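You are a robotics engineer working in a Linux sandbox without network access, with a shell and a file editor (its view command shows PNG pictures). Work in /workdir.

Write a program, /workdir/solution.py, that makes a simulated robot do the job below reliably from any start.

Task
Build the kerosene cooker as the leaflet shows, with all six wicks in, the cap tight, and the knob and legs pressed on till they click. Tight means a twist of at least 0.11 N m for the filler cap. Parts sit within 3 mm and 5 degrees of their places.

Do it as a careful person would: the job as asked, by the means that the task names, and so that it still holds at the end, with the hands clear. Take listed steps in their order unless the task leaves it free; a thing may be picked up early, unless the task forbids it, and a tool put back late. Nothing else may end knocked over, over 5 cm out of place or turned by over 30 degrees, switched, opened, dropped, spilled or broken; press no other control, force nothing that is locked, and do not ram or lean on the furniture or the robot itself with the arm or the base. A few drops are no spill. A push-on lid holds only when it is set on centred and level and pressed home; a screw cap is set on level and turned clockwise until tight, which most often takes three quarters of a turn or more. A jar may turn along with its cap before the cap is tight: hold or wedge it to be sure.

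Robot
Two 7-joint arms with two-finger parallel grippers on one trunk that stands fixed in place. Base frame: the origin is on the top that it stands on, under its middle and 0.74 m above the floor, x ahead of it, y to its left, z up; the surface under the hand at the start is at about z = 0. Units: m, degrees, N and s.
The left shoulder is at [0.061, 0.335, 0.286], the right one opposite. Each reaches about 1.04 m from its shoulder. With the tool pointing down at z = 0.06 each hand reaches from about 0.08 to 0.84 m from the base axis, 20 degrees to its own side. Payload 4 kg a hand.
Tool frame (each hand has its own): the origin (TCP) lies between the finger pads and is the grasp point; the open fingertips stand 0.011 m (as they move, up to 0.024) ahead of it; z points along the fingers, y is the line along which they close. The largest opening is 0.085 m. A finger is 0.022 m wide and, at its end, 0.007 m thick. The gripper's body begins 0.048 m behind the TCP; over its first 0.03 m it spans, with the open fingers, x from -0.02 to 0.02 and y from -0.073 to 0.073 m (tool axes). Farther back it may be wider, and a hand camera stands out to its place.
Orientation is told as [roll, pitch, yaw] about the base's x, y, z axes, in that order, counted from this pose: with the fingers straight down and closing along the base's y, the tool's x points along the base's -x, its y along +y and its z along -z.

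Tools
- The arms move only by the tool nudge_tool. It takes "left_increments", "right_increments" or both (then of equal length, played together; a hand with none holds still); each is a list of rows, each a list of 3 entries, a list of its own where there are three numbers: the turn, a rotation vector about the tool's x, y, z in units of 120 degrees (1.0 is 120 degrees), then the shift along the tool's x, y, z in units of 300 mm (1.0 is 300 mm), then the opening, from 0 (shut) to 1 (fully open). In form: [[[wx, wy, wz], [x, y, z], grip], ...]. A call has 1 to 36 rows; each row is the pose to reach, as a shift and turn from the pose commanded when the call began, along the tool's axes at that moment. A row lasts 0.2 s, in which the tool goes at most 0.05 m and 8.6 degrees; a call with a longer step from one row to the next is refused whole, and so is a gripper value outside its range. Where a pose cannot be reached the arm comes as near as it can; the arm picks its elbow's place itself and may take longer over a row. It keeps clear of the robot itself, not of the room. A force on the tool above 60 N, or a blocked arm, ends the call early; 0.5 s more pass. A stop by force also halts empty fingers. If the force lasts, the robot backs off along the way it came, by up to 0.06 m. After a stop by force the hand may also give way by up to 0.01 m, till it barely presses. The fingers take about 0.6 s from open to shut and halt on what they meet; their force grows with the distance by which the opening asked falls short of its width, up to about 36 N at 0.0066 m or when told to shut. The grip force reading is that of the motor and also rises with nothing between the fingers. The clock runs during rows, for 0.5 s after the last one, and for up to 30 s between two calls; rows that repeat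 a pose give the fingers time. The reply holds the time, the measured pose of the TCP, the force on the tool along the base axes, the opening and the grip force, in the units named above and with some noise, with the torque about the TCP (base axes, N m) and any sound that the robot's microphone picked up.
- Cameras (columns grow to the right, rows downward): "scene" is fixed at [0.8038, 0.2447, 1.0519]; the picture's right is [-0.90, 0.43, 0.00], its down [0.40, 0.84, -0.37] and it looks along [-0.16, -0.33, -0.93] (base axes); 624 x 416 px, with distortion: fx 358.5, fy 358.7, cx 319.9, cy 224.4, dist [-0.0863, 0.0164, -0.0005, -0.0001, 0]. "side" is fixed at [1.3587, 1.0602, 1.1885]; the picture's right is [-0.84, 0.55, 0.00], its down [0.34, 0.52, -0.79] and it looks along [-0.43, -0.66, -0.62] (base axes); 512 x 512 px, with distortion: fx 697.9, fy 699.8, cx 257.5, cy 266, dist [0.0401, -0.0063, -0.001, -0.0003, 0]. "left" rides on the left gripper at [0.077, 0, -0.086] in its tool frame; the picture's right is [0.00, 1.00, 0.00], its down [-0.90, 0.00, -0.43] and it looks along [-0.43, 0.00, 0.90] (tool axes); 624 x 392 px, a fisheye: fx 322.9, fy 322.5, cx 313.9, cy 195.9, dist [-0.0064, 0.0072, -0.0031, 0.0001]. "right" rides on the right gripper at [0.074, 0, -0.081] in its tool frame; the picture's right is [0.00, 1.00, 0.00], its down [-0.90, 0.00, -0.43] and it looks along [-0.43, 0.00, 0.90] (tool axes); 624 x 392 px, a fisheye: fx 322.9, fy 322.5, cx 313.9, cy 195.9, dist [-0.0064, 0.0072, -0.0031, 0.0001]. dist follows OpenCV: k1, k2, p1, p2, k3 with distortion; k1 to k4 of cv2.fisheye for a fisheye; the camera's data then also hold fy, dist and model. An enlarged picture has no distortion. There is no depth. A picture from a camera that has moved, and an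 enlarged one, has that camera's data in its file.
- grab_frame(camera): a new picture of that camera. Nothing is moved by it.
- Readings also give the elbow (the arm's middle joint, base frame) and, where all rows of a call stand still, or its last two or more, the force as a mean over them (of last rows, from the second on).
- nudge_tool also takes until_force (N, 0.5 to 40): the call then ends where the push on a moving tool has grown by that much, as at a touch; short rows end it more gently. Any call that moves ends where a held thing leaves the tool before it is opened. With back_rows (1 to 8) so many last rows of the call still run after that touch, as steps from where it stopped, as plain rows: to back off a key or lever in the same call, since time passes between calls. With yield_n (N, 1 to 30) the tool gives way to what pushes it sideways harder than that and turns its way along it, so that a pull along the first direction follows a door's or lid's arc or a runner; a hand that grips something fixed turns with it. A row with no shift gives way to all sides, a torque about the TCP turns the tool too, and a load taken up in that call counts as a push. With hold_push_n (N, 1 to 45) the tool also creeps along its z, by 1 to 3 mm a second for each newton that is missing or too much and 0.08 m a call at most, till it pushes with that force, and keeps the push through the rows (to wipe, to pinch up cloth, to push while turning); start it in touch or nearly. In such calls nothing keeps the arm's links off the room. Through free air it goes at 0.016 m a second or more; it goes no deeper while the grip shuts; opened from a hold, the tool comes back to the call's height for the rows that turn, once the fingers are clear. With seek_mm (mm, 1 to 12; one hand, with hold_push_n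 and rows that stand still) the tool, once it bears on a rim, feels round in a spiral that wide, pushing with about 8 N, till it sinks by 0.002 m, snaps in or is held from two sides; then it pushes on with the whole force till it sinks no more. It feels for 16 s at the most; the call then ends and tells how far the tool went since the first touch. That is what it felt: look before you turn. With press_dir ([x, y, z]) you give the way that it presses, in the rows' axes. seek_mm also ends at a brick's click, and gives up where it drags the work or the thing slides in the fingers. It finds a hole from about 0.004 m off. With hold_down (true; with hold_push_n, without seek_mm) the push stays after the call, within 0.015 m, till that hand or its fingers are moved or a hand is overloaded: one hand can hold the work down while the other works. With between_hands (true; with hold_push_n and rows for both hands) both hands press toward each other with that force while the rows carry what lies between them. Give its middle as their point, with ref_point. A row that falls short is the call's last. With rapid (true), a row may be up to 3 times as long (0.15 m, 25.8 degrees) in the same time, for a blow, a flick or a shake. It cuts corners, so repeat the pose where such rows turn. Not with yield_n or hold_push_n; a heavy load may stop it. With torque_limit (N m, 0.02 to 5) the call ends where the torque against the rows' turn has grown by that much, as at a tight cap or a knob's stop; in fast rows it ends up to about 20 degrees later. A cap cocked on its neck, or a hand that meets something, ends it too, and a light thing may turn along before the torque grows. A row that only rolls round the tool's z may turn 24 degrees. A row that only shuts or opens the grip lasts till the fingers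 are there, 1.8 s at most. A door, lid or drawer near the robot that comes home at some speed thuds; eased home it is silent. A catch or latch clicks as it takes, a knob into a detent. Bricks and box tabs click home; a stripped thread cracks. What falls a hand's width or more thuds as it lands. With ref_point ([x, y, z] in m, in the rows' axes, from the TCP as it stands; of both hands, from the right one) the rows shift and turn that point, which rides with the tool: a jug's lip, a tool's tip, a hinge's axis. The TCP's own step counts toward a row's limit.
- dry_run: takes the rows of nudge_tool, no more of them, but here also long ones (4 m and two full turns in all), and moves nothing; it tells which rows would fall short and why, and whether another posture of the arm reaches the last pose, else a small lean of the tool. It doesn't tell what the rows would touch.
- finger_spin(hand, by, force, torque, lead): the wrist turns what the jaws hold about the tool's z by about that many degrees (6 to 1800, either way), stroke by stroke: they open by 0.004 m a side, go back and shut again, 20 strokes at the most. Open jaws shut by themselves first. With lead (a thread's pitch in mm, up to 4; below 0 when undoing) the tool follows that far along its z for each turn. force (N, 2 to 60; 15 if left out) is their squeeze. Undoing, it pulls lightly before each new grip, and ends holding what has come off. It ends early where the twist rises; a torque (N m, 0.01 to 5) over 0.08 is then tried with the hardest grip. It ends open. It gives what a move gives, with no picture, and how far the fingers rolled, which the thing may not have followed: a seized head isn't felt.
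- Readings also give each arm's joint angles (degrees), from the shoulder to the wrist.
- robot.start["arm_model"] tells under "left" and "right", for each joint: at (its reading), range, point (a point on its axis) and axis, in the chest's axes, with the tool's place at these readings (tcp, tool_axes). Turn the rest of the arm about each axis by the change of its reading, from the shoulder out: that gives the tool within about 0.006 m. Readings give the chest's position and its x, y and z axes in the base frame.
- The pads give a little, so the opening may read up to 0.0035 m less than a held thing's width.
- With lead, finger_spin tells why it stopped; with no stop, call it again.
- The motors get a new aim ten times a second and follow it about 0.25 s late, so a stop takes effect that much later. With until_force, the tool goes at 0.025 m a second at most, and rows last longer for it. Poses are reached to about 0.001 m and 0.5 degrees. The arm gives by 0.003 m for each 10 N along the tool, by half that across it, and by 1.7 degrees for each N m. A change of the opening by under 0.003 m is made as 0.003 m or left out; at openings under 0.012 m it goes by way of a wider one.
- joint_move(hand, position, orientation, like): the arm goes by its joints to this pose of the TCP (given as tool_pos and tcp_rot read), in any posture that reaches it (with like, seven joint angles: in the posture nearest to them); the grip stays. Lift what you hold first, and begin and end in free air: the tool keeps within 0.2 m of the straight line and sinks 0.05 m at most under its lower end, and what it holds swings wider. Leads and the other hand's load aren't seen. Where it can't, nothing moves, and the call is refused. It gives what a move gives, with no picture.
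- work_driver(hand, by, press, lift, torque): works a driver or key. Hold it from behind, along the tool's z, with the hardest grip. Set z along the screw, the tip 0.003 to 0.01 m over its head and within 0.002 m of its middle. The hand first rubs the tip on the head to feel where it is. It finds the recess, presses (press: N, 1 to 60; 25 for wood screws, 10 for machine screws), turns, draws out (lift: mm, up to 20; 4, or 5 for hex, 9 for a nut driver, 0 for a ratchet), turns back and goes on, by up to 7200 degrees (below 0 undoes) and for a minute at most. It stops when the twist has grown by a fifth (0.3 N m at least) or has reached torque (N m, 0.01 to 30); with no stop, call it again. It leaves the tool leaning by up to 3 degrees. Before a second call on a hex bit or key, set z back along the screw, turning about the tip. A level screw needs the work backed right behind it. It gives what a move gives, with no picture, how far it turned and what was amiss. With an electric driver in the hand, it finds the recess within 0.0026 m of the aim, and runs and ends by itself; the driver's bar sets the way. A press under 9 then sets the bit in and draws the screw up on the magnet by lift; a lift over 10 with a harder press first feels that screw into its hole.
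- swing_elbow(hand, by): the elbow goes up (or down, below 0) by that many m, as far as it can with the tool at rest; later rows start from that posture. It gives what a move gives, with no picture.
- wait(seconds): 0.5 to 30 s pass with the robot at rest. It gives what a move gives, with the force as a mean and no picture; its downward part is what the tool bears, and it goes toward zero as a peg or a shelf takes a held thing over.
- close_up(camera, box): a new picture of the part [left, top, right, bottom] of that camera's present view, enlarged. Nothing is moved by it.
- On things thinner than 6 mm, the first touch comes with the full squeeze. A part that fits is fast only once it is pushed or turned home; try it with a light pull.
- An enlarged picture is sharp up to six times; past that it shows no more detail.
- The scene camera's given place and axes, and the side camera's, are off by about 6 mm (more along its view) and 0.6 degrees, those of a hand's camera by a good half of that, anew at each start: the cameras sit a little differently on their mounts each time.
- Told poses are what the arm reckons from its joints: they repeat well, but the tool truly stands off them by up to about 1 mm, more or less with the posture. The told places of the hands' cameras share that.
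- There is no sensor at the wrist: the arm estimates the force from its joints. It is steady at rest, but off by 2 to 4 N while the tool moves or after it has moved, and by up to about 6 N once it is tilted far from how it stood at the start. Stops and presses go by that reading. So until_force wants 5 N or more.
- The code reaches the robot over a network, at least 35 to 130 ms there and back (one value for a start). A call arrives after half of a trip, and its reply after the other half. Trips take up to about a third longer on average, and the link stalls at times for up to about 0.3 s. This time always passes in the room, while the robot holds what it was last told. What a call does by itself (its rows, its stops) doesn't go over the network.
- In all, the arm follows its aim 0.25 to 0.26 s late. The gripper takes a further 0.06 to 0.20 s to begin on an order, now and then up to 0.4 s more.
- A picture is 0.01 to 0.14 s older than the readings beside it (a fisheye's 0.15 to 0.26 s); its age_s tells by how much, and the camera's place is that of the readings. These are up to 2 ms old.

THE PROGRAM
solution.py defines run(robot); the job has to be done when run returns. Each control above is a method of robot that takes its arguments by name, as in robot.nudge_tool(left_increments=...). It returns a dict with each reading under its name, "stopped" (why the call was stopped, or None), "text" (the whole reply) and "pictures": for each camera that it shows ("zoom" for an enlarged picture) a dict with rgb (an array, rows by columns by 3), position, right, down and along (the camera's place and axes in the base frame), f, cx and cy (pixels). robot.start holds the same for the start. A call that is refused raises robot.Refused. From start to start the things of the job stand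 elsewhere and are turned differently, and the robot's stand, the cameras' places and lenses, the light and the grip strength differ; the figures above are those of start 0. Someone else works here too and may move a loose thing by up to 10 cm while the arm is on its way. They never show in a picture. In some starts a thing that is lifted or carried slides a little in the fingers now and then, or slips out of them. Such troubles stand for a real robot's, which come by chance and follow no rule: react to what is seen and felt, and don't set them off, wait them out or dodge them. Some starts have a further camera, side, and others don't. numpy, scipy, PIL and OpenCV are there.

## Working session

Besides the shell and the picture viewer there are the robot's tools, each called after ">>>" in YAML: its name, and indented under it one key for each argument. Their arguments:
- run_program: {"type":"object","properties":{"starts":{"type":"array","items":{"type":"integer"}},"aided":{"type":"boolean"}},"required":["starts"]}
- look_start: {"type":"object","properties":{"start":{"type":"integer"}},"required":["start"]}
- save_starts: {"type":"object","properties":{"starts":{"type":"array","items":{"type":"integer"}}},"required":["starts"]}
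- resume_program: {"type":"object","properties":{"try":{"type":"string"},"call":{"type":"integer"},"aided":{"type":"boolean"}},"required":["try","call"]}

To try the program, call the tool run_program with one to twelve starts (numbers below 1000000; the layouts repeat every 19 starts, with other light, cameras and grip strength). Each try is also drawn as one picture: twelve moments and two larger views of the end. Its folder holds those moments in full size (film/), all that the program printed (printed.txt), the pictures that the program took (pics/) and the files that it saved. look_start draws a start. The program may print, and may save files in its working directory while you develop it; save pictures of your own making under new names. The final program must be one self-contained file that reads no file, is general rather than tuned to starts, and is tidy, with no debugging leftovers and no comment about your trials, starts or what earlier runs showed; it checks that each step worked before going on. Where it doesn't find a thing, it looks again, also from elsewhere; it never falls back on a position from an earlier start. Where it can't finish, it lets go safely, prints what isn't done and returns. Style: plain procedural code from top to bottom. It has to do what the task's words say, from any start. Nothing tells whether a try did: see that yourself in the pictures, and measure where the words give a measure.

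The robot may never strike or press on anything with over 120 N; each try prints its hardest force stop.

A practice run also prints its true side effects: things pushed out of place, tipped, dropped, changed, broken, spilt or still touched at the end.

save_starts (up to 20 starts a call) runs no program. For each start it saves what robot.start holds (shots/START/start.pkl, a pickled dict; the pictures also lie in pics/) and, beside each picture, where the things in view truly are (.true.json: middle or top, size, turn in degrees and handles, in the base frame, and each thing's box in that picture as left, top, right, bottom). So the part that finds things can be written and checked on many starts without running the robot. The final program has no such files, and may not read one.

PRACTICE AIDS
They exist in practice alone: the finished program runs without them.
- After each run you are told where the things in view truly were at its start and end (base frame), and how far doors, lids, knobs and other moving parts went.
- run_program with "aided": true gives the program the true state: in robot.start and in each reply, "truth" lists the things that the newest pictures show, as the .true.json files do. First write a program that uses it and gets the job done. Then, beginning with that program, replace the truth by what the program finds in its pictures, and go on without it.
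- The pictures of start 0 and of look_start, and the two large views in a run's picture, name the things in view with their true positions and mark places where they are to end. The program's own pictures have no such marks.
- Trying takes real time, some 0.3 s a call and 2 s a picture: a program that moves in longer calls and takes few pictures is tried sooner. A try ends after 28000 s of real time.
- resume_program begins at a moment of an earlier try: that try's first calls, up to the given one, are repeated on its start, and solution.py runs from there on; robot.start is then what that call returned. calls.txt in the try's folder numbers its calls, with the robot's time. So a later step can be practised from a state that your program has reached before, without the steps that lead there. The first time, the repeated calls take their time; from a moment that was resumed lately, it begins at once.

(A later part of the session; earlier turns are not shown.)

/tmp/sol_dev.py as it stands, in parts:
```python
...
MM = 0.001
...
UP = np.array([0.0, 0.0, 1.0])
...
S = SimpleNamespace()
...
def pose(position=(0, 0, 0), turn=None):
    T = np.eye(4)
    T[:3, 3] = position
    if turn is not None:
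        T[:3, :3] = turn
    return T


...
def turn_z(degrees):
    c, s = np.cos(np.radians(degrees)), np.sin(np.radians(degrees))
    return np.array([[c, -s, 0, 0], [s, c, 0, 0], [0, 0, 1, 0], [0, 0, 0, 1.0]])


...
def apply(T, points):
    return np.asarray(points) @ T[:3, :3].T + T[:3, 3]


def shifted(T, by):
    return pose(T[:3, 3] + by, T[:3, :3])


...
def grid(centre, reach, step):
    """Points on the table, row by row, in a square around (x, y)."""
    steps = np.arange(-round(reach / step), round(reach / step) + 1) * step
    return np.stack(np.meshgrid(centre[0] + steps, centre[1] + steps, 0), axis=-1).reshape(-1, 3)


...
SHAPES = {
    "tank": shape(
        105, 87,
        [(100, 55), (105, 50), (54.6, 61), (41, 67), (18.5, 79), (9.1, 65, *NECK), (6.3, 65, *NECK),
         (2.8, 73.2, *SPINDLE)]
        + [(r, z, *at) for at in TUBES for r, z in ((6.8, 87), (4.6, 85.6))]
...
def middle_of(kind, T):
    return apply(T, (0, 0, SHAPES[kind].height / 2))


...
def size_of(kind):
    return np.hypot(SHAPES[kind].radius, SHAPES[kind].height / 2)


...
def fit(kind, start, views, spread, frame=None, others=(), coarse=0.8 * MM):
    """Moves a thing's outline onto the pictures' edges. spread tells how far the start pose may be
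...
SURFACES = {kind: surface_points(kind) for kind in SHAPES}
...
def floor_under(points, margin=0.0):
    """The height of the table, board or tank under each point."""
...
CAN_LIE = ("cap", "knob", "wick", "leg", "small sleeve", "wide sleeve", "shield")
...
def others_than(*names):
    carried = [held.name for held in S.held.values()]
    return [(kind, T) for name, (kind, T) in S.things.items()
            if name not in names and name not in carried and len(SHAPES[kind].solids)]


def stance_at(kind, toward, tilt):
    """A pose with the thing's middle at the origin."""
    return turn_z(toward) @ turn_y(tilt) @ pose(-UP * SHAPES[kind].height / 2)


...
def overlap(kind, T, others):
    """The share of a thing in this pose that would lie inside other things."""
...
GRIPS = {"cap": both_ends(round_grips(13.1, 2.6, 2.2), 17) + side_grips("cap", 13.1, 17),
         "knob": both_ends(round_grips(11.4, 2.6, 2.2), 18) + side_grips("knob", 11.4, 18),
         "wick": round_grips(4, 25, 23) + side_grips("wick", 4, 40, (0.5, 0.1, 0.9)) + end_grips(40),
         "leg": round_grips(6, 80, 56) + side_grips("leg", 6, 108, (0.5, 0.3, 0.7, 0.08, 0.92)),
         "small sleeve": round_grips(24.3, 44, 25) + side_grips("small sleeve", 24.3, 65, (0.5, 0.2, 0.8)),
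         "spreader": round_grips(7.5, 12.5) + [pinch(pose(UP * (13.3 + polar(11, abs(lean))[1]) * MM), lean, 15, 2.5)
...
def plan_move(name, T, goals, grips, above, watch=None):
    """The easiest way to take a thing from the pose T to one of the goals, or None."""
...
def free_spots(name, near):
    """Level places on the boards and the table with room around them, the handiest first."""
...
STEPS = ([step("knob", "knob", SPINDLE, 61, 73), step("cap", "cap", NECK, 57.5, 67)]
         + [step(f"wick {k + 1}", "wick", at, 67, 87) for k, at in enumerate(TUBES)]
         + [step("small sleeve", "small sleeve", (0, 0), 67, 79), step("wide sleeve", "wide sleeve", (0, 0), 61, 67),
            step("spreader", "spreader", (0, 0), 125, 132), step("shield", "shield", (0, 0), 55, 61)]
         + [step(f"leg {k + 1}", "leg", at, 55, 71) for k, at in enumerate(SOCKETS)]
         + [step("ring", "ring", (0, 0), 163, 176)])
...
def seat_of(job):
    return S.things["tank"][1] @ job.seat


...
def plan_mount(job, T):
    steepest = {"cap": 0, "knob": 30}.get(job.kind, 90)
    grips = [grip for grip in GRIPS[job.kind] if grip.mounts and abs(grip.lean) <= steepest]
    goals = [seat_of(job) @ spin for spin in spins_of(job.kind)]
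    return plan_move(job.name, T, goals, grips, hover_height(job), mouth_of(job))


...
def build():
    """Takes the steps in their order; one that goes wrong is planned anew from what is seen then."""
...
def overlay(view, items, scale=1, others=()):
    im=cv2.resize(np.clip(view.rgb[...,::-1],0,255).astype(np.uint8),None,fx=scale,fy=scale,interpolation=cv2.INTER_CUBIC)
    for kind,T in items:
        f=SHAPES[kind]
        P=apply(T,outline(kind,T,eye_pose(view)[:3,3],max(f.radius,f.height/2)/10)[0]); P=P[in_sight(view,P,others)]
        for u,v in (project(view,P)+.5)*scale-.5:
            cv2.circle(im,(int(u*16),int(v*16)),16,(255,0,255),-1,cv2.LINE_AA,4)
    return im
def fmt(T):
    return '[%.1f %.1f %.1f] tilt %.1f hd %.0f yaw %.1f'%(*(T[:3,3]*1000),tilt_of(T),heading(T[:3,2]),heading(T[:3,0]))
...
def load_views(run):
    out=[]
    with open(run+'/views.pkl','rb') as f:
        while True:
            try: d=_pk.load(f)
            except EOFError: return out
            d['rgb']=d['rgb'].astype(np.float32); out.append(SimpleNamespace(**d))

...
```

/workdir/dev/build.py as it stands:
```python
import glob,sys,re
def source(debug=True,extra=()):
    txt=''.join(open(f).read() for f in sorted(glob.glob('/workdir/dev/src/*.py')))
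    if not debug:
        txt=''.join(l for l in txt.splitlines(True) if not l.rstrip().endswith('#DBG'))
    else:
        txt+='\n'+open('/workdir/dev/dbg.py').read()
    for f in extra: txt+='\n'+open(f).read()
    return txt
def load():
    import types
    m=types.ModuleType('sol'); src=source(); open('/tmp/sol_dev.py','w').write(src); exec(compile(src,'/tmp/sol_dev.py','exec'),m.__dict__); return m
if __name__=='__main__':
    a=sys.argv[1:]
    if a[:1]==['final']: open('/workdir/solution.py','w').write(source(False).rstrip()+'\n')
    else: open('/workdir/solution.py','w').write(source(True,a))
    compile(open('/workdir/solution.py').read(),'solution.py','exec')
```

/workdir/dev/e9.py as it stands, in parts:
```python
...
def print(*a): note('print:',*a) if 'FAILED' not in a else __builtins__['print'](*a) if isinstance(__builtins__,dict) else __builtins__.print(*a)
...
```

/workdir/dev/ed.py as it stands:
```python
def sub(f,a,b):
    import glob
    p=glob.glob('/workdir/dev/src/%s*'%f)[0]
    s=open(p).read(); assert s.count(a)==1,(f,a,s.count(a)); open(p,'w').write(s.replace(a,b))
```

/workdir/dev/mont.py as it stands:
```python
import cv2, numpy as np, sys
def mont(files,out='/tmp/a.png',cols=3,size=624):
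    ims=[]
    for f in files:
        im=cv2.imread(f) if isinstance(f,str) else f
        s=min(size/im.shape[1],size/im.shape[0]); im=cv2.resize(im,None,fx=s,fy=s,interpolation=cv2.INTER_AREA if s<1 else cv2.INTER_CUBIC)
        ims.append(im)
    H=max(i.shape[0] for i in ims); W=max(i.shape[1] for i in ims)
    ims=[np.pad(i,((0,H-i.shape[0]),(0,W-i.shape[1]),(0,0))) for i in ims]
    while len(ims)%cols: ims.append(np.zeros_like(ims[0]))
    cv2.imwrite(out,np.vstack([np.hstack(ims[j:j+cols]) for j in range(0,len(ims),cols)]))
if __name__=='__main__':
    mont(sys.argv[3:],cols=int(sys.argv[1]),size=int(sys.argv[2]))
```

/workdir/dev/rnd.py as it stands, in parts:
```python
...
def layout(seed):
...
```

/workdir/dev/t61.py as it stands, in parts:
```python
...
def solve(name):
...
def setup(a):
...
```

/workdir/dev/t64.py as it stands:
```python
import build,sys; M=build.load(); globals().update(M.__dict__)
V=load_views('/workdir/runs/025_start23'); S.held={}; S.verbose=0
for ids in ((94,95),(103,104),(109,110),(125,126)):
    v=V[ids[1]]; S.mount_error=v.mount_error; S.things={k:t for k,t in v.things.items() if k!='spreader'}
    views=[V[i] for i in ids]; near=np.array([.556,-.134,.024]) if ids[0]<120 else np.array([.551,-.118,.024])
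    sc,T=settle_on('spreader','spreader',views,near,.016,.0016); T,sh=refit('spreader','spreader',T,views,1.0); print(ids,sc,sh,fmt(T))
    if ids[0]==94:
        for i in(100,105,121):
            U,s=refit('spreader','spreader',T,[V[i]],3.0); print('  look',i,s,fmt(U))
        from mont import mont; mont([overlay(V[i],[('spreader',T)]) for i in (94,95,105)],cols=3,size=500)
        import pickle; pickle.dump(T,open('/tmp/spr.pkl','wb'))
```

View /tmp/a.png

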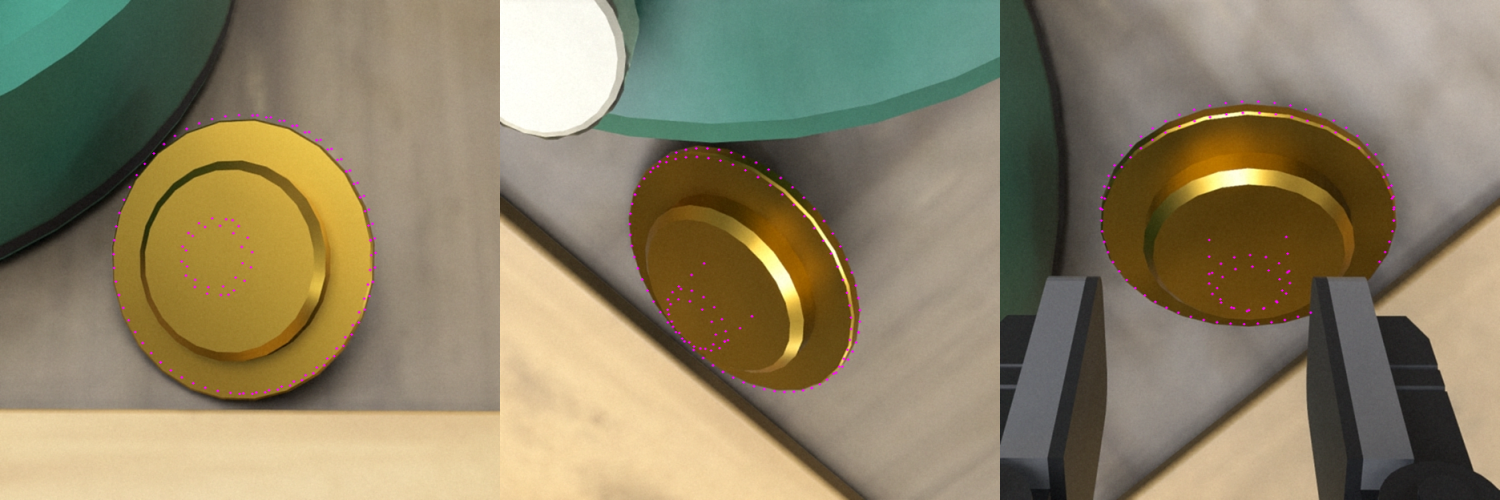

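```bash
cd /workdir/dev; cat > /tmp/p.py <<'EOF'
from ed import sub
sub('60','''        if kind in CAN_FLIP:
            ways.append(([stance_at(kind, 0, 180)], floor + UP * form.height / 2, 0.02 if kind in CAN_LIE else 0.12))
        if kind in CAN_LIE:
            lying = [stance_at(kind, toward, 90) for toward in np.arange(0, 360, turn_step)]
            ways.append((lying, floor + UP * form.radius, 0.02))
''','''        if kind in CAN_FLIP:
            ways.append(([stance_at(kind, 0, 180)], floor + UP * form.height / 2, 0.02 if kind in CAN_LIE else 0.12))
        if kind in LIES_AT:
            lying = [stance_at(kind, toward, LIES_AT[kind]) for toward in np.arange(0, 360, turn_step)]
            ways.append((lying, floor - UP * apply(lying[0], SURFACES[kind])[:, 2].min(), 0.02))
''')
sub('60','''CAN_LIE = ("cap", "knob", "wick", "leg", "small sleeve", "wide sleeve", "shield")
CAN_FLIP = ("cap", "knob", "spreader", "ring")
''','''LIES_AT = {"cap": 90, "knob": 90, "wick": 90, "leg": 90, "small sleeve": 90, "wide sleeve": 90, "shield": 90,
           "spreader": 147}
CAN_FLIP = ("cap", "knob", "ring")
''')
sub('60','''0.02 if kind in CAN_LIE else 0.12''','''0.02 if kind in LIES_AT else 0.12''')
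sub('60','''0.04 if kind in CAN_LIE else 0.13''','''0.04 if kind in LIES_AT else 0.13''')
sub('60','''(tilt <= 90 or kind in CAN_FLIP)''','''(tilt <= 90 or kind in CAN_FLIP + ("spreader",))''')
EOF
PYTHONPATH=. python3 /tmp/p.py; python3 lint.py; sed -i 's/S.verbose=0/S.verbose=1/' t64.py; python3 t64.py | cut -c1-170
cat > t63.py <<'EOF'
from t61 import *
name=setup('rnd:1051,small_sleeve'); job=[j for j in STEPS if j.name==name][0]; other=[j for j in STEPS if j.name=='shield'][0]
print(fmt(S.things['shield'][1])); sp=free_spots('shield',middle_of(*S.things['shield'])); print(np.round(np.array(sp)*1000))
print(plan_mount(other,S.things['shield'][1]) is not None)
for s in sp: print(plan_move('shield',S.things['shield'][1],[pose(s)@turn_z(a) for a in range(0,360,15)],GRIPS['shield'],.04) is not None, plan_mount(other,pose(s)) is not None)
EOF
python3 t63.py
```

```text
undefined set()
2080 lines
[0 t0 r3 v-1]    cand spreader 0.695 0.666 0.5 0.0 0.593 [556.2 -132.7 22.9] tilt 144.3 hd 60 yaw -119.4
[0 t0 r4 v-1]    cand spreader 0.644 0.674 0.5 0.0 0.566 [556.6 -132.3 23.0] tilt 144.6 hd 61 yaw -124.1
[0 t0 r4 v-1]    cand spreader 0.554 0.567 0.5 0.0 0.474 [560.9 -125.6 11.3] tilt 35.7 hd -119 yaw 57.2
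(94, 95) 0.5932094342812718 0.6392255588304167 [556.5 -132.3 23.4] tilt 144.4 hd 61 yaw -119.3
  look 100 0.8290796829654297 [556.5 -133.3 23.9] tilt 144.9 hd 61 yaw -122.2
  look 105 0.6657613567883687 [555.2 -134.9 22.0] tilt 144.7 hd 61 yaw -119.5
  look 121 0.6239114231484376 [554.2 -133.6 25.0] tilt 144.1 hd 53 yaw -120.1
[0 t0 r8 v-1]    cand spreader 0.697 0.683 0.5 0.0 0.587 [557.2 -132.0 23.9] tilt 144.5 hd 61 yaw -122.0
[0 t0 r9 v-1]    cand spreader 0.621 0.679 0.5 0.0 0.584 [557.2 -132.0 23.9] tilt 144.5 hd 61 yaw -122.0
[0 t0 r9 v-1]    cand spreader 0.541 0.581 0.5 0.0 0.481 [560.5 -125.9 11.4] tilt 35.7 hd -119 yaw 50.0
(103, 104) 0.5866366488631314 0.6227685825770919 [556.7 -132.6 24.4] tilt 144.2 hd 61 yaw -122.0
[0 t0 r12 v-1]    cand spreader 0.636 0.592 0.5 0.0 0.523 [555.1 -132.7 24.1] tilt 144.6 hd 54 yaw -118.7
[0 t0 r13 v-1]    cand spreader 0.6 0.593 0.5 0.0 0.495 [555.1 -132.7 24.0] tilt 144.6 hd 54 yaw -118.5
[0 t0 r13 v-1]    cand spreader 0.514 0.562 0.5 0.0 0.46 [559.7 -126.0 11.7] tilt 35.7 hd -126 yaw 59.7
(109, 110) 0.5227216173208494 0.5954954356194513 [555.2 -132.7 24.1] tilt 144.6 hd 54 yaw -119.2
[0 t0 r16 v-1]    cand spreader 0.518 0.6 0.5 0.0 0.5 [551.5 -118.8 23.8] tilt 144.1 hd 28 yaw -150.4
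[0 t0 r17 v-1]    cand spreader 0.34 0.638 0.5 0.0 0.464 [551.5 -118.4 22.6] tilt 144.4 hd 28 yaw -118.2
(125, 126) 0.49957731679046746 0.5943941638018182 [551.9 -118.5 24.3] tilt 144.1 hd 28 yaw -150.2
[759.8 -246.2 8.9] tilt 0.0 hd 122 yaw -89.5
[]
True
```

```bash
cd /workdir/dev; cat > /tmp/p.py <<'EOF'
from ed import sub
sub('60','"spreader": 147','"spreader": 145')
sub('20','(0, 20.5, 0, 7), (0, 7.4, 10, 24.5)]),','(0, 20.5, 2, 7), (0, 18.6, 0, 2), (0, 7.4, 10, 24.5),\n                                          (0, 6, 24.5, 26)]),')
sub('80','''    size, spots = size_of(kind), grid(near, 0.44, 0.02)
''','''    size, spots = max(min(size_of(kind), 0.06), SHAPES[kind].radius), grid(near, 0.44, 0.02)
''')
EOF
PYTHONPATH=. python3 /tmp/p.py; python3 t63.py
cat > t65.py <<'EOF'
import build,sys,pickle; M=build.load(); globals().update(M.__dict__)
V=load_views('/workdir/runs/025_start23'); S.held={}
T0=pickle.load(open('/tmp/spr.pkl','rb')); v=V[95]; S.mount_error=v.mount_error; S.things={k:t for k,t in v.things.items() if k!='spreader'}
C=SHAPES['spreader'].circles; base=C.copy()
def ev():
    out=[]
    for ids in((94,95),(103,104),(100,),(105,)):
        T,s=fit('spreader',T0,[V[i] for i in ids],(2,2,2,3,3,3),others=others_than('spreader')); out.append(s)
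    return np.mean(out),np.round(out,2),fmt(T)
print(ev())
for rep in range(2):
  for i,j in((5,0),(5,1),(4,0),(4,1),(3,1)):
    c=C[i,j]; res=[]
    for d in(-.9,-.6,-.3,0,.3,.6,.9):
        C[i,j]=c+d*MM; res.append((ev()[0],d))
    C[i,j]=c+max(res)[1]*MM; print(i,j,round(C[i,j]/MM,2),round(max(res)[0],3))
print(ev())
from mont import mont
mont([overlay(V[i],[('spreader',fit('spreader',T0,[V[i]],(2,2,2,3,3,3))[0])]) for i in (94,95,105)],cols=3,size=520)
EOF
python3 t65.py
```

```text
[759.8 -246.2 8.9] tilt 0.0 hd 122 yaw -89.5
[[ 760. -246.    9.]]
True
True True
(0.6761740822744491, array([0.71, 0.57, 0.82, 0.6 ]), '[555.6 -134.7 24.4] tilt 144.3 hd 60 yaw -119.3')
5 0 18.3 0.733
5 1 -0.3 0.738
4 0 20.2 0.775
4 1 1.7 0.776
3 1 7.3 0.776
5 0 18.3 0.776
5 1 -0.3 0.776
4 0 20.2 0.776
4 1 1.7 0.776
3 1 7.3 0.776
(0.7760143073257665, array([0.78, 0.77, 0.75, 0.81]), '[555.8 -134.6 24.4] tilt 144.7 hd 61 yaw -119.3')
```

View /tmp/a.png

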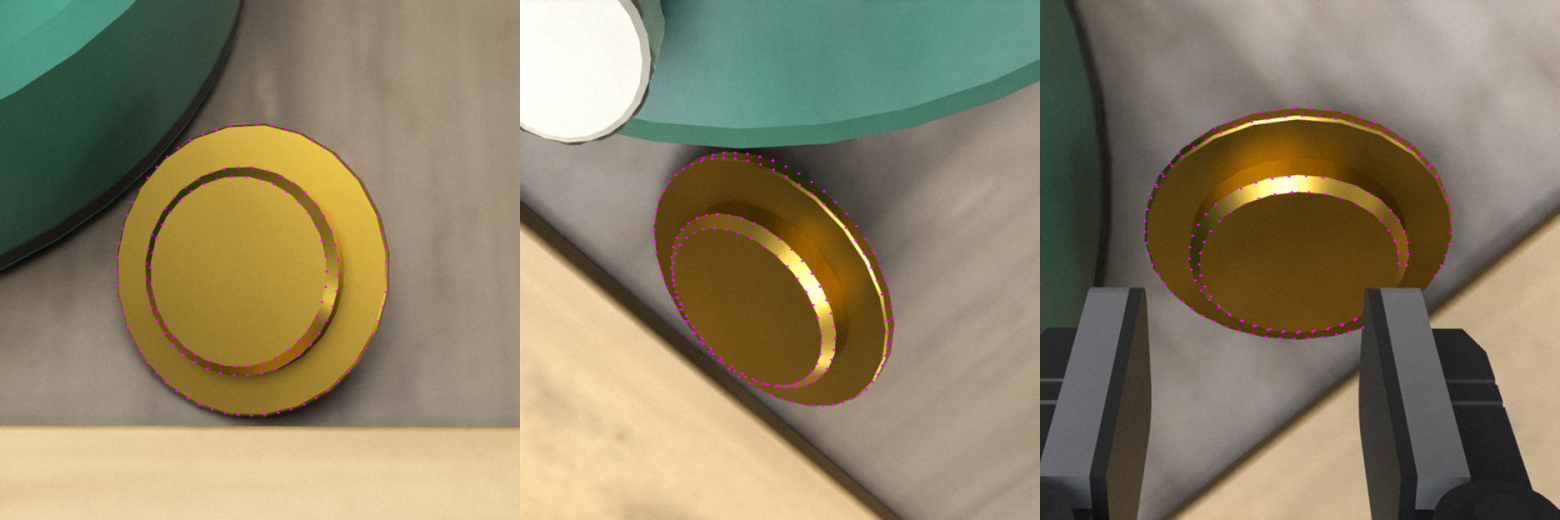

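```bash
cd /workdir/dev; cat > /tmp/p.py <<'EOF'
from ed import sub
sub('20','(20.5, 2), (18.6, 0)]','(20.2, 1.9), (18.3, 0)]')
sub('20','''[(7.45, 11, 24.5)], [(0, 29, 7, 9.7), (0, 20.5, 2, 7), (0, 18.6, 0, 2), (0, 7.4, 10, 24.5),
                                          (0, 6, 24.5, 26)]),''','''[(7.45, 11, 24.5)],
                      [(0, 18.3, 0, 2), (0, 20.2, 2, 7), (0, 29, 7, 9.7), (0, 7.4, 10, 24.5), (0, 6, 24.5, 26)]),''')
sub('80','grid(near, 0.44, 0.02)','grid(near, 0.6, 0.02)')
EOF
PYTHONPATH=. python3 /tmp/p.py; python3 t63.py; python3 t64.py | cut -c1-150
cat > t66.py <<'EOF'
from t61 import *
T0=pickle.load(open('/tmp/spr.pkl','rb'))
load('025_start23',328); S.things['spreader']=('spreader',T0); t=time.time()
print(solve('spreader'),S.log,time.time()-t,flush=True)
for seed in range(int(sys.argv[1]),int(sys.argv[2])):
    rng=np.random.default_rng(seed); rnd.layout(seed); job=[j for j in STEPS if j.name=='spreader'][0]
    for j in STEPS[:STEPS.index(job)]: S.things[j.name]=(j.kind,seat_of(j))
    a,b=S.things[job.name][1][:3,3],seat_of(job)[:3,3]
    for _ in range(1000):
        c=a+(b-a)*rng.random()**1.5; c[:2]+=rng.normal(0,.03,2); c[2]=0
        T=shifted(stance_at('spreader',rng.uniform(0,360),145),c); P=apply(T,SURFACES['spreader']); fl=floor_under(P)
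        if fl.max()>.01 or fl.max()!=fl.min(): continue
        T=shifted(T,UP*(fl.max()-P[:,2].min()))
        if overlap('spreader',T,others_than('spreader'))==0: break
    S.things['spreader']=('spreader',T); t=time.time()
    print(seed,fmt(T),solve('spreader'),S.log,'%.0fs'%(time.time()-t),flush=True)
EOF
export OMP_NUM_THREADS=1 OPENBLAS_NUM_THREADS=1; timeout 200 python3 t66.py 0 12
```

```text
[759.8 -246.2 8.9] tilt 0.0 hd 122 yaw -89.5
[[ 760. -246.    9.]]
True
True True
[0 t0 r3 v-1]    cand spreader 0.656 0.766 0.5 0.0 0.658 [555.8 -134.2 24.6] tilt 144.6 hd 61 yaw -120.1
[0 t0 r4 v-1]    cand spreader 0.634 0.766 0.5 0.0 0.633 [555.8 -134.2 24.6] tilt 144.6 hd 61 yaw -120.1
[0 t0 r4 v-1]    cand spreader 0.551 0.568 0.5 0.0 0.474 [560.3 -125.8 10.8] tilt 35.6 hd -119 yaw 62.1
(94, 95) 0.6582555398183605 0.7662160502591919 [555.8 -134.3 24.6] tilt 144.6 hd 61 yaw -120.2
  look 100 0.7234742046387087 [555.8 -134.5 24.5] tilt 144.8 hd 61 yaw -120.6
  look 105 0.7932957372996385 [555.8 -134.6 24.8] tilt 144.6 hd 61 yaw -120.3
  look 121 0.7407142120075426 [554.3 -133.5 25.2] tilt 144.6 hd 53 yaw -119.9
[0 t0 r8 v-1]    cand spreader 0.737 0.762 0.5 0.0 0.676 [555.4 -134.7 24.8] tilt 144.5 hd 61 yaw -120.0
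[0 t0 r9 v-1]    cand spreader 0.716 0.762 0.5 0.0 0.651 [555.4 -134.7 24.8] tilt 144.5 hd 61 yaw -120.0
[0 t0 r9 v-1]    cand spreader 0.528 0.573 0.5 0.0 0.472 [560.3 -126.1 11.1] tilt 35.7 hd -119 yaw 50.5
(103, 104) 0.6756480135280035 0.7613006859038028 [555.4 -134.6 24.9] tilt 144.5 hd 61 yaw -119.9
[0 t0 r12 v-1]    cand spreader 0.633 0.782 0.5 0.0 0.665 [554.0 -133.7 24.6] tilt 144.6 hd 54 yaw -120.6
[0 t0 r13 v-1]    cand spreader 0.613 0.782 0.5 0.0 0.64 [554.0 -133.7 24.6] tilt 144.6 hd 54 yaw -120.6
[0 t0 r13 v-1]    cand spreader 0.518 0.563 0.5 0.0 0.462 [559.5 -125.9 11.2] tilt 35.6 hd -126 yaw 59.6
(109, 110) 0.6648095816871146 0.7810918959879676 [554.0 -133.7 24.6] tilt 144.6 hd 54 yaw -120.6
[0 t0 r17 v-1]    cand spreader 0.54 0.765 0.5 0.0 0.629 [550.3 -117.9 24.6] tilt 144.5 hd 29 yaw -149.7
[0 t0 r17 v-1]    cand spreader 0.468 0.767 0.5 0.0 0.592 [550.2 -118.0 24.6] tilt 144.5 hd 29 yaw -149.7
(125, 126) 0.6289730312839742 0.7659111257806175 [550.3 -117.9 24.7] tilt 144.5 hd 29 yaw -149.7
True ['shove(l [55. 32.])', 'spreader aside(tilt 60 lean -110 l)', 'mount'] 10.473191022872925
0 [476.8 -176.5 33.7] tilt 145.0 hd 1 yaw -179.0 True ['spreader aside(tilt 60 lean 110 r)', 'mount'] 11s
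1 [623.5 -267.2 33.7] tilt 145.0 hd 147 yaw -32.7 True ['spreader aside(tilt 60 lean 110 l)', 'mount'] 10s
2 [673.9 -115.4 33.7] tilt 145.0 hd 33 yaw -146.9 False ['shove(l [62. 17.])', 'shove(l [62. 17.])', 'shove(l [64.  0.])', 'shove(r [-17.  62.])', 'shove(l [45. 45.])', 'shove(l [32. 55.])', 'shove(l [33. -9.])'] 26s
3 [641.6 -215.0 33.7] tilt 145.0 hd -150 yaw 29.6 True ['spreader aside(tilt 60 lean -110 l)', 'mount'] 8s
4 [612.9 -247.5 33.7] tilt 145.0 hd -129 yaw 50.8 True ['shield aside(tilt 0 lean 0 r)', 'spreader aside(tilt 60 lean -110 r)', 'mount'] 34s
5 [748.2 -248.0 24.7] tilt 145.0 hd 84 yaw -95.6 True ['shield aside(tilt 0 lean 0 r)', 'spreader aside(tilt 60 lean 120 r)', 'mount'] 31s
6 [727.6 -331.7 24.7] tilt 145.0 hd 156 yaw -24.3 True ['spreader aside(tilt 60 lean 120 r)', 'mount'] 7s
7 [648.5 -194.8 33.7] tilt 145.0 hd -64 yaw 115.6 True ['spreader aside(tilt 60 lean -110 r)', 'mount'] 9s
8 [609.6 -297.7 33.7] tilt 145.0 hd -76 yaw 103.9 True ['shield aside(tilt 0 lean 0 r)', 'spreader aside(tilt 60 lean -110 r)', 'mount'] 37s
9 [638.3 -319.3 33.7] tilt 145.0 hd 23 yaw -156.5 True ['spreader aside(tilt 60 lean 120 r)', 'mount'] 6s
```

```bash
cd /workdir; ls; cmp solution.py final_026.py && echo same; wc -l dev/src/*
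```

```text
dev
final_026.py
pics
runs
shots
solution.py
src_019_backup
src_020_backup
src_021_backup
src_024_backup
src_025_backup
src_026_backup
start0
tools_truth.py
same
   108 dev/src/10_head.py
   191 dev/src/20_shapes.py
   215 dev/src/30_vision.py
   324 dev/src/40_arms.py
   143 dev/src/50_survey.py
   301 dev/src/60_find.py
   146 dev/src/70_grips.py
   687 dev/src/80_work.py
  2115 total
```

```bash
cd /workdir; diff -r src_026_backup dev/src | head -500
```

```text
diff -r src_026_backup/20_shapes.py dev/src/20_shapes.py
63,64c63,65
<     "spreader": shape(29, 26, [(6, 26.1), (7.45, 24.6), (28.5, 10.1), (28.9, 7.3), (20.5, 0)], [(7.45, 11, 24.5)],
<                       [(0, 29, 7, 9.7), (0, 20.5, 0, 7), (0, 7.4, 10, 24.5)]),
---
>     "spreader": shape(29, 26, [(6, 26.1), (7.45, 24.6), (28.5, 10.1), (28.9, 7.3), (20.2, 1.9), (18.3, 0)],
>                       [(7.45, 11, 24.5)],
>                       [(0, 18.3, 0, 2), (0, 20.2, 2, 7), (0, 29, 7, 9.7), (0, 7.4, 10, 24.5), (0, 6, 24.5, 26)]),
diff -r src_026_backup/60_find.py dev/src/60_find.py
4,5c4,6
< CAN_LIE = ("cap", "knob", "wick", "leg", "small sleeve", "wide sleeve", "shield")
< CAN_FLIP = ("cap", "knob", "spreader", "ring")
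---
> LIES_AT = {"cap": 90, "knob": 90, "wick": 90, "leg": 90, "small sleeve": 90, "wide sleeve": 90, "shield": 90,
>            "spreader": 145}
> CAN_FLIP = ("cap", "knob", "ring")
29,32c30,33
<             ways.append(([stance_at(kind, 0, 180)], floor + UP * form.height / 2, 0.02 if kind in CAN_LIE else 0.12))
<         if kind in CAN_LIE:
<             lying = [stance_at(kind, toward, 90) for toward in np.arange(0, 360, turn_step)]
<             ways.append((lying, floor + UP * form.radius, 0.02))
---
>             ways.append(([stance_at(kind, 0, 180)], floor + UP * form.height / 2, 0.02 if kind in LIES_AT else 0.12))
>         if kind in LIES_AT:
>             lying = [stance_at(kind, toward, LIES_AT[kind]) for toward in np.arange(0, 360, turn_step)]
>             ways.append((lying, floor - UP * apply(lying[0], SURFACES[kind])[:, 2].min(), 0.02))
58c59
<     ways = [([], [], penalty) for penalty in (0.03, 0.05, 0.04 if kind in CAN_LIE else 0.13)]
---
>     ways = [([], [], penalty) for penalty in (0.03, 0.05, 0.04 if kind in LIES_AT else 0.13)]
70c71
<             if stays.any() and (tilt <= 90 or kind in CAN_FLIP):
---
>             if stays.any() and (tilt <= 90 or kind in CAN_FLIP + ("spreader",)):
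diff -r src_026_backup/70_grips.py dev/src/70_grips.py
69c69,70
<                                                for lean in (40, -40, 52, -52)],
---
>                                                for lean in (40, -40, 52, -52)]
>          + [pinch(pose(UP * 8.5 * MM), lean, 57.8, 5, makeshift=0.1) for lean in (110, -110, 120, -120)],
diff -r src_026_backup/80_work.py dev/src/80_work.py
138c138
<     size, spots = size_of(kind), grid(near, 0.44, 0.02)
---
>     size, spots = max(min(size_of(kind), 0.06), SHAPES[kind].radius), grid(near, 0.6, 0.02)
206,208c206,209
< def set_aside(name, plan_onward):
<     """Stands a thing up on a free spot from which it can be taken to its place. One that is upside
<     down or hemmed in is first laid on its side, or just moved to where there is room."""
---
> def plan_aside(name, plan_onward):
>     """A move that stands a thing up on a free spot from which it can be taken further, or None. One
>     that is upside down or hemmed in is first laid on its side, or just moved to where there is room.
>     The spreader is set on its rim, from where it tips upright."""
210,213c211,215
<     form, spots = SHAPES[kind], free_spots(name, middle_of(kind, T))
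<     on_side = [shifted(stance_at(kind, toward, 90), UP * form.radius) for toward in range(0, 360, 30)]
<     ladder = ([[np.eye(4)]] * (form.radius > 0.01) + [on_side] * (kind in CAN_LIE)
<               + [[end_for_end(kind, np.eye(4))]] * (kind in CAN_FLIP))
---
>     spots = free_spots(name, middle_of(kind, T))
>     on_side = [stance_at(kind, toward, 60 if kind == "spreader" else 90) for toward in range(0, 360, 30)]
>     on_side = [shifted(stance, -UP * apply(stance, SURFACES[kind])[:, 2].min()) for stance in on_side]
>     ladder = ([[np.eye(4)]] * (SHAPES[kind].radius > 0.01) + [on_side] * (kind != "ring")
>               + [[end_for_end(kind, np.eye(4))]] * (kind in ("cap", "knob")))
232,237c234,307
<             plan = min(plans, key=lambda choice: choice[0])[1]
<             note("set aside", name, fmt(plan.goal))  #DBG
<             take(name, plan)
<             put_down(plan.hand, plan.goal)
<             return
<     raise Trouble(f"there is no way to grip the {name}")
---
>             return min(plans, key=lambda choice: choice[0])[1]
>     return None
> 
> 
> def room_around(kind, T, points):
>     """How far the nearest of the points stays off a thing; below 0 if one lies inside it."""
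>     form, (x, y, z) = SHAPES[kind], apply(inverse(T), points).T
>     return np.maximum(np.hypot(x, y) - form.radius, np.abs(z - form.height / 2) - form.height / 2).min(initial=0.04)
> 
> 
> def pushed(kind, T, aim, by):
>     """Where a thing goes when a point on its axis is pushed along. The far end of a rod lags."""
>     rest = 2 * (middle_of(kind, T) - aim)
>     return pose(aim + by) @ turn_z(heading(rest - by) - heading(rest) if rest.any() else 0) @ pose(-aim) @ T
> 
> 
> def free_pushes(name):
>     """The pushes (aim, by) that run a thing into nothing, those first that leave it the most room."""
>     kind, T = S.things[name]
>     middle, heights, fences = middle_of(kind, T), apply(T, SURFACES[kind])[:, 2], obstacles([name])
>     fences = fences[(fences[:, 2] > heights.min() + 0.003) & (fences[:, 2] < heights.max() + 0.012)]
>     fences[:, 2] = middle[2]
>     least, pushes = min(room_around(kind, T, fences), 0.002) - 0.0015, []
>     ends = (-0.4, 0.4) if kind in ("wick", "leg") and tilt_of(T) > 45 else ()
>     for aim in [middle + end * SHAPES[kind].height * T[:3, 2] for end in (0,) + ends]:
>         for by in np.array(around(0.06, 0, 24) + around(0.03, 0, 24)):
>             rooms = [room_around(kind, pushed(kind, T, aim, k * by), fences) for k in np.linspace(0.05, 1, 20)]
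>             if min(rooms) > least:
>                 pushes.append((rooms[-1] + np.linalg.norm(fences - aim - by, axis=1).min(initial=0.04), aim, by))
>     return [push[1:] for push in sorted(pushes, key=lambda push: -push[0])]
> 
> 
> def plan_push(name, aim, by):
>     """How a hand can give a thing this push with its shut fingertips, or None."""
>     (kind, T), way, options = S.things[name], by + 0.004 * unit(by), []
>     clouds = obstacles(), obstacles([name])
>     for aside in (0, 0.007, -0.007):
>         line = aim + aside * np.cross(UP, unit(by)) - np.arange(0, 0.2, 0.002)[:, None] * unit(by)
>         tips = next(at for at in line if room_around(kind, T, at) > 0.013)
>         tips[2] = floor_under(np.linspace(tips, tips + way, 8), 0.008).max() + 0.0015
>         if tips[2] < aim[2] + 0.002:
>             options += [(abs(aside) / 0.007 + abs(lean) / 20, hand,
>                          shifted(turn_z(heading(by) + a) @ turn_y(lean) @ DOWN @ pose(-UP * finger_tip(0)),
>                                  tips + UP * polar(0.011, abs(lean))[1]))
>                         for a in range(0, 360, 90) for lean in (0, 15, -15, 30, -30) for hand in HANDS]
>     for _, hand, tool in sorted(options, key=lambda option: option[0]):
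>         if all(usable(hand, [shifted(tool, k * way)], 0, clouds[k > 0], HOVER) for k in (0, 1, 0.35, 0.7)):
>             return SimpleNamespace(hand=hand, start=tool, end=shifted(tool, way), goal=pushed(kind, T, aim, by))
>     return None
> 
> 
> def shove(name):
>     """Pushes a thing that no hand can grip a little way off, if it can be to where one can."""
>     kind, plan = S.things[name][0], None
>     for aim, by in free_pushes(name):
>         push = plan_push(name, aim, by)
>         plan = plan or push
>         if push and plan_move(name, push.goal, [push.goal], GRIPS[kind], HOVER):
>             plan = push
>             break
>     if plan is None:
>         raise Trouble(f"there is no way to grip the {name}")
>     note("shove", name, plan.hand, fmt(plan.start), fmt(plan.end), fmt(plan.goal))  #DBG
>     hand, hover = plan.hand, shifted(plan.start, UP * HOVER)
>     make_way(hand)
>     S.opening[hand] = 0
>     travel(hand, hover)
>     if not off_pose(hand, hover):
>         if not line_to(hand, plan.start, 0.004, until_force=10)["stopped"]:
>             line_to(hand, plan.end, 0.003, rest=2, until_force=10)
>         rise(hand, HOVER)
>     S.opening[hand] = 0.04
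>     rise(hand, 0.025, rest=2)
>     lose_sight(name, middle_of(kind, plan.goal))
307a378,405
> def plan_clearing(job, other):
>     """A move that takes a later part out of the way of this one, or None if that does not help."""
>     def helps(T):
>         things, S.things = S.things, {**S.things, other.name: (other.kind, T)}
>         plan = plan_mount(job, things[job.name][1]) or plan_aside(job.name, lambda U: plan_mount(job, U))
>         S.things = things
>         return plan
> 
>     if np.linalg.norm((S.things[other.name][1] - S.things[job.name][1])[:2, 3]) > 0.2 or not helps(pose(-UP)):
>         return None
>     return plan_aside(other.name, lambda T: plan_mount(other, T) and helps(T))
> 
> 
> def free_up(job):
>     """For a part that no grip takes to its place: sets it down for a new grip, or else moves what is
>     in the way, or else pushes it out into the open."""
>     name, plan = job.name, plan_aside(job.name, lambda T: plan_mount(job, T))
>     for other in STEPS[STEPS.index(job) + 1:]:
>         if plan is None and other.name in S.things and SHAPES[other.kind].radius > 0.015:
>             name, plan = other.name, plan_clearing(job, other)
>     if plan is None:
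>         shove(job.name)
>     note("set aside", name, fmt(plan.goal))  #DBG
>     take(name, plan)
>     put_down(plan.hand, plan.goal)
>     raise Again(f"the {name} has been set down anew")
> 
> 
513,514c611
<         set_aside(job.name, lambda T: plan_mount(job, T))
<         raise Again(f"the {job.name} has been set down for a new grip")
---
>         free_up(job)
```

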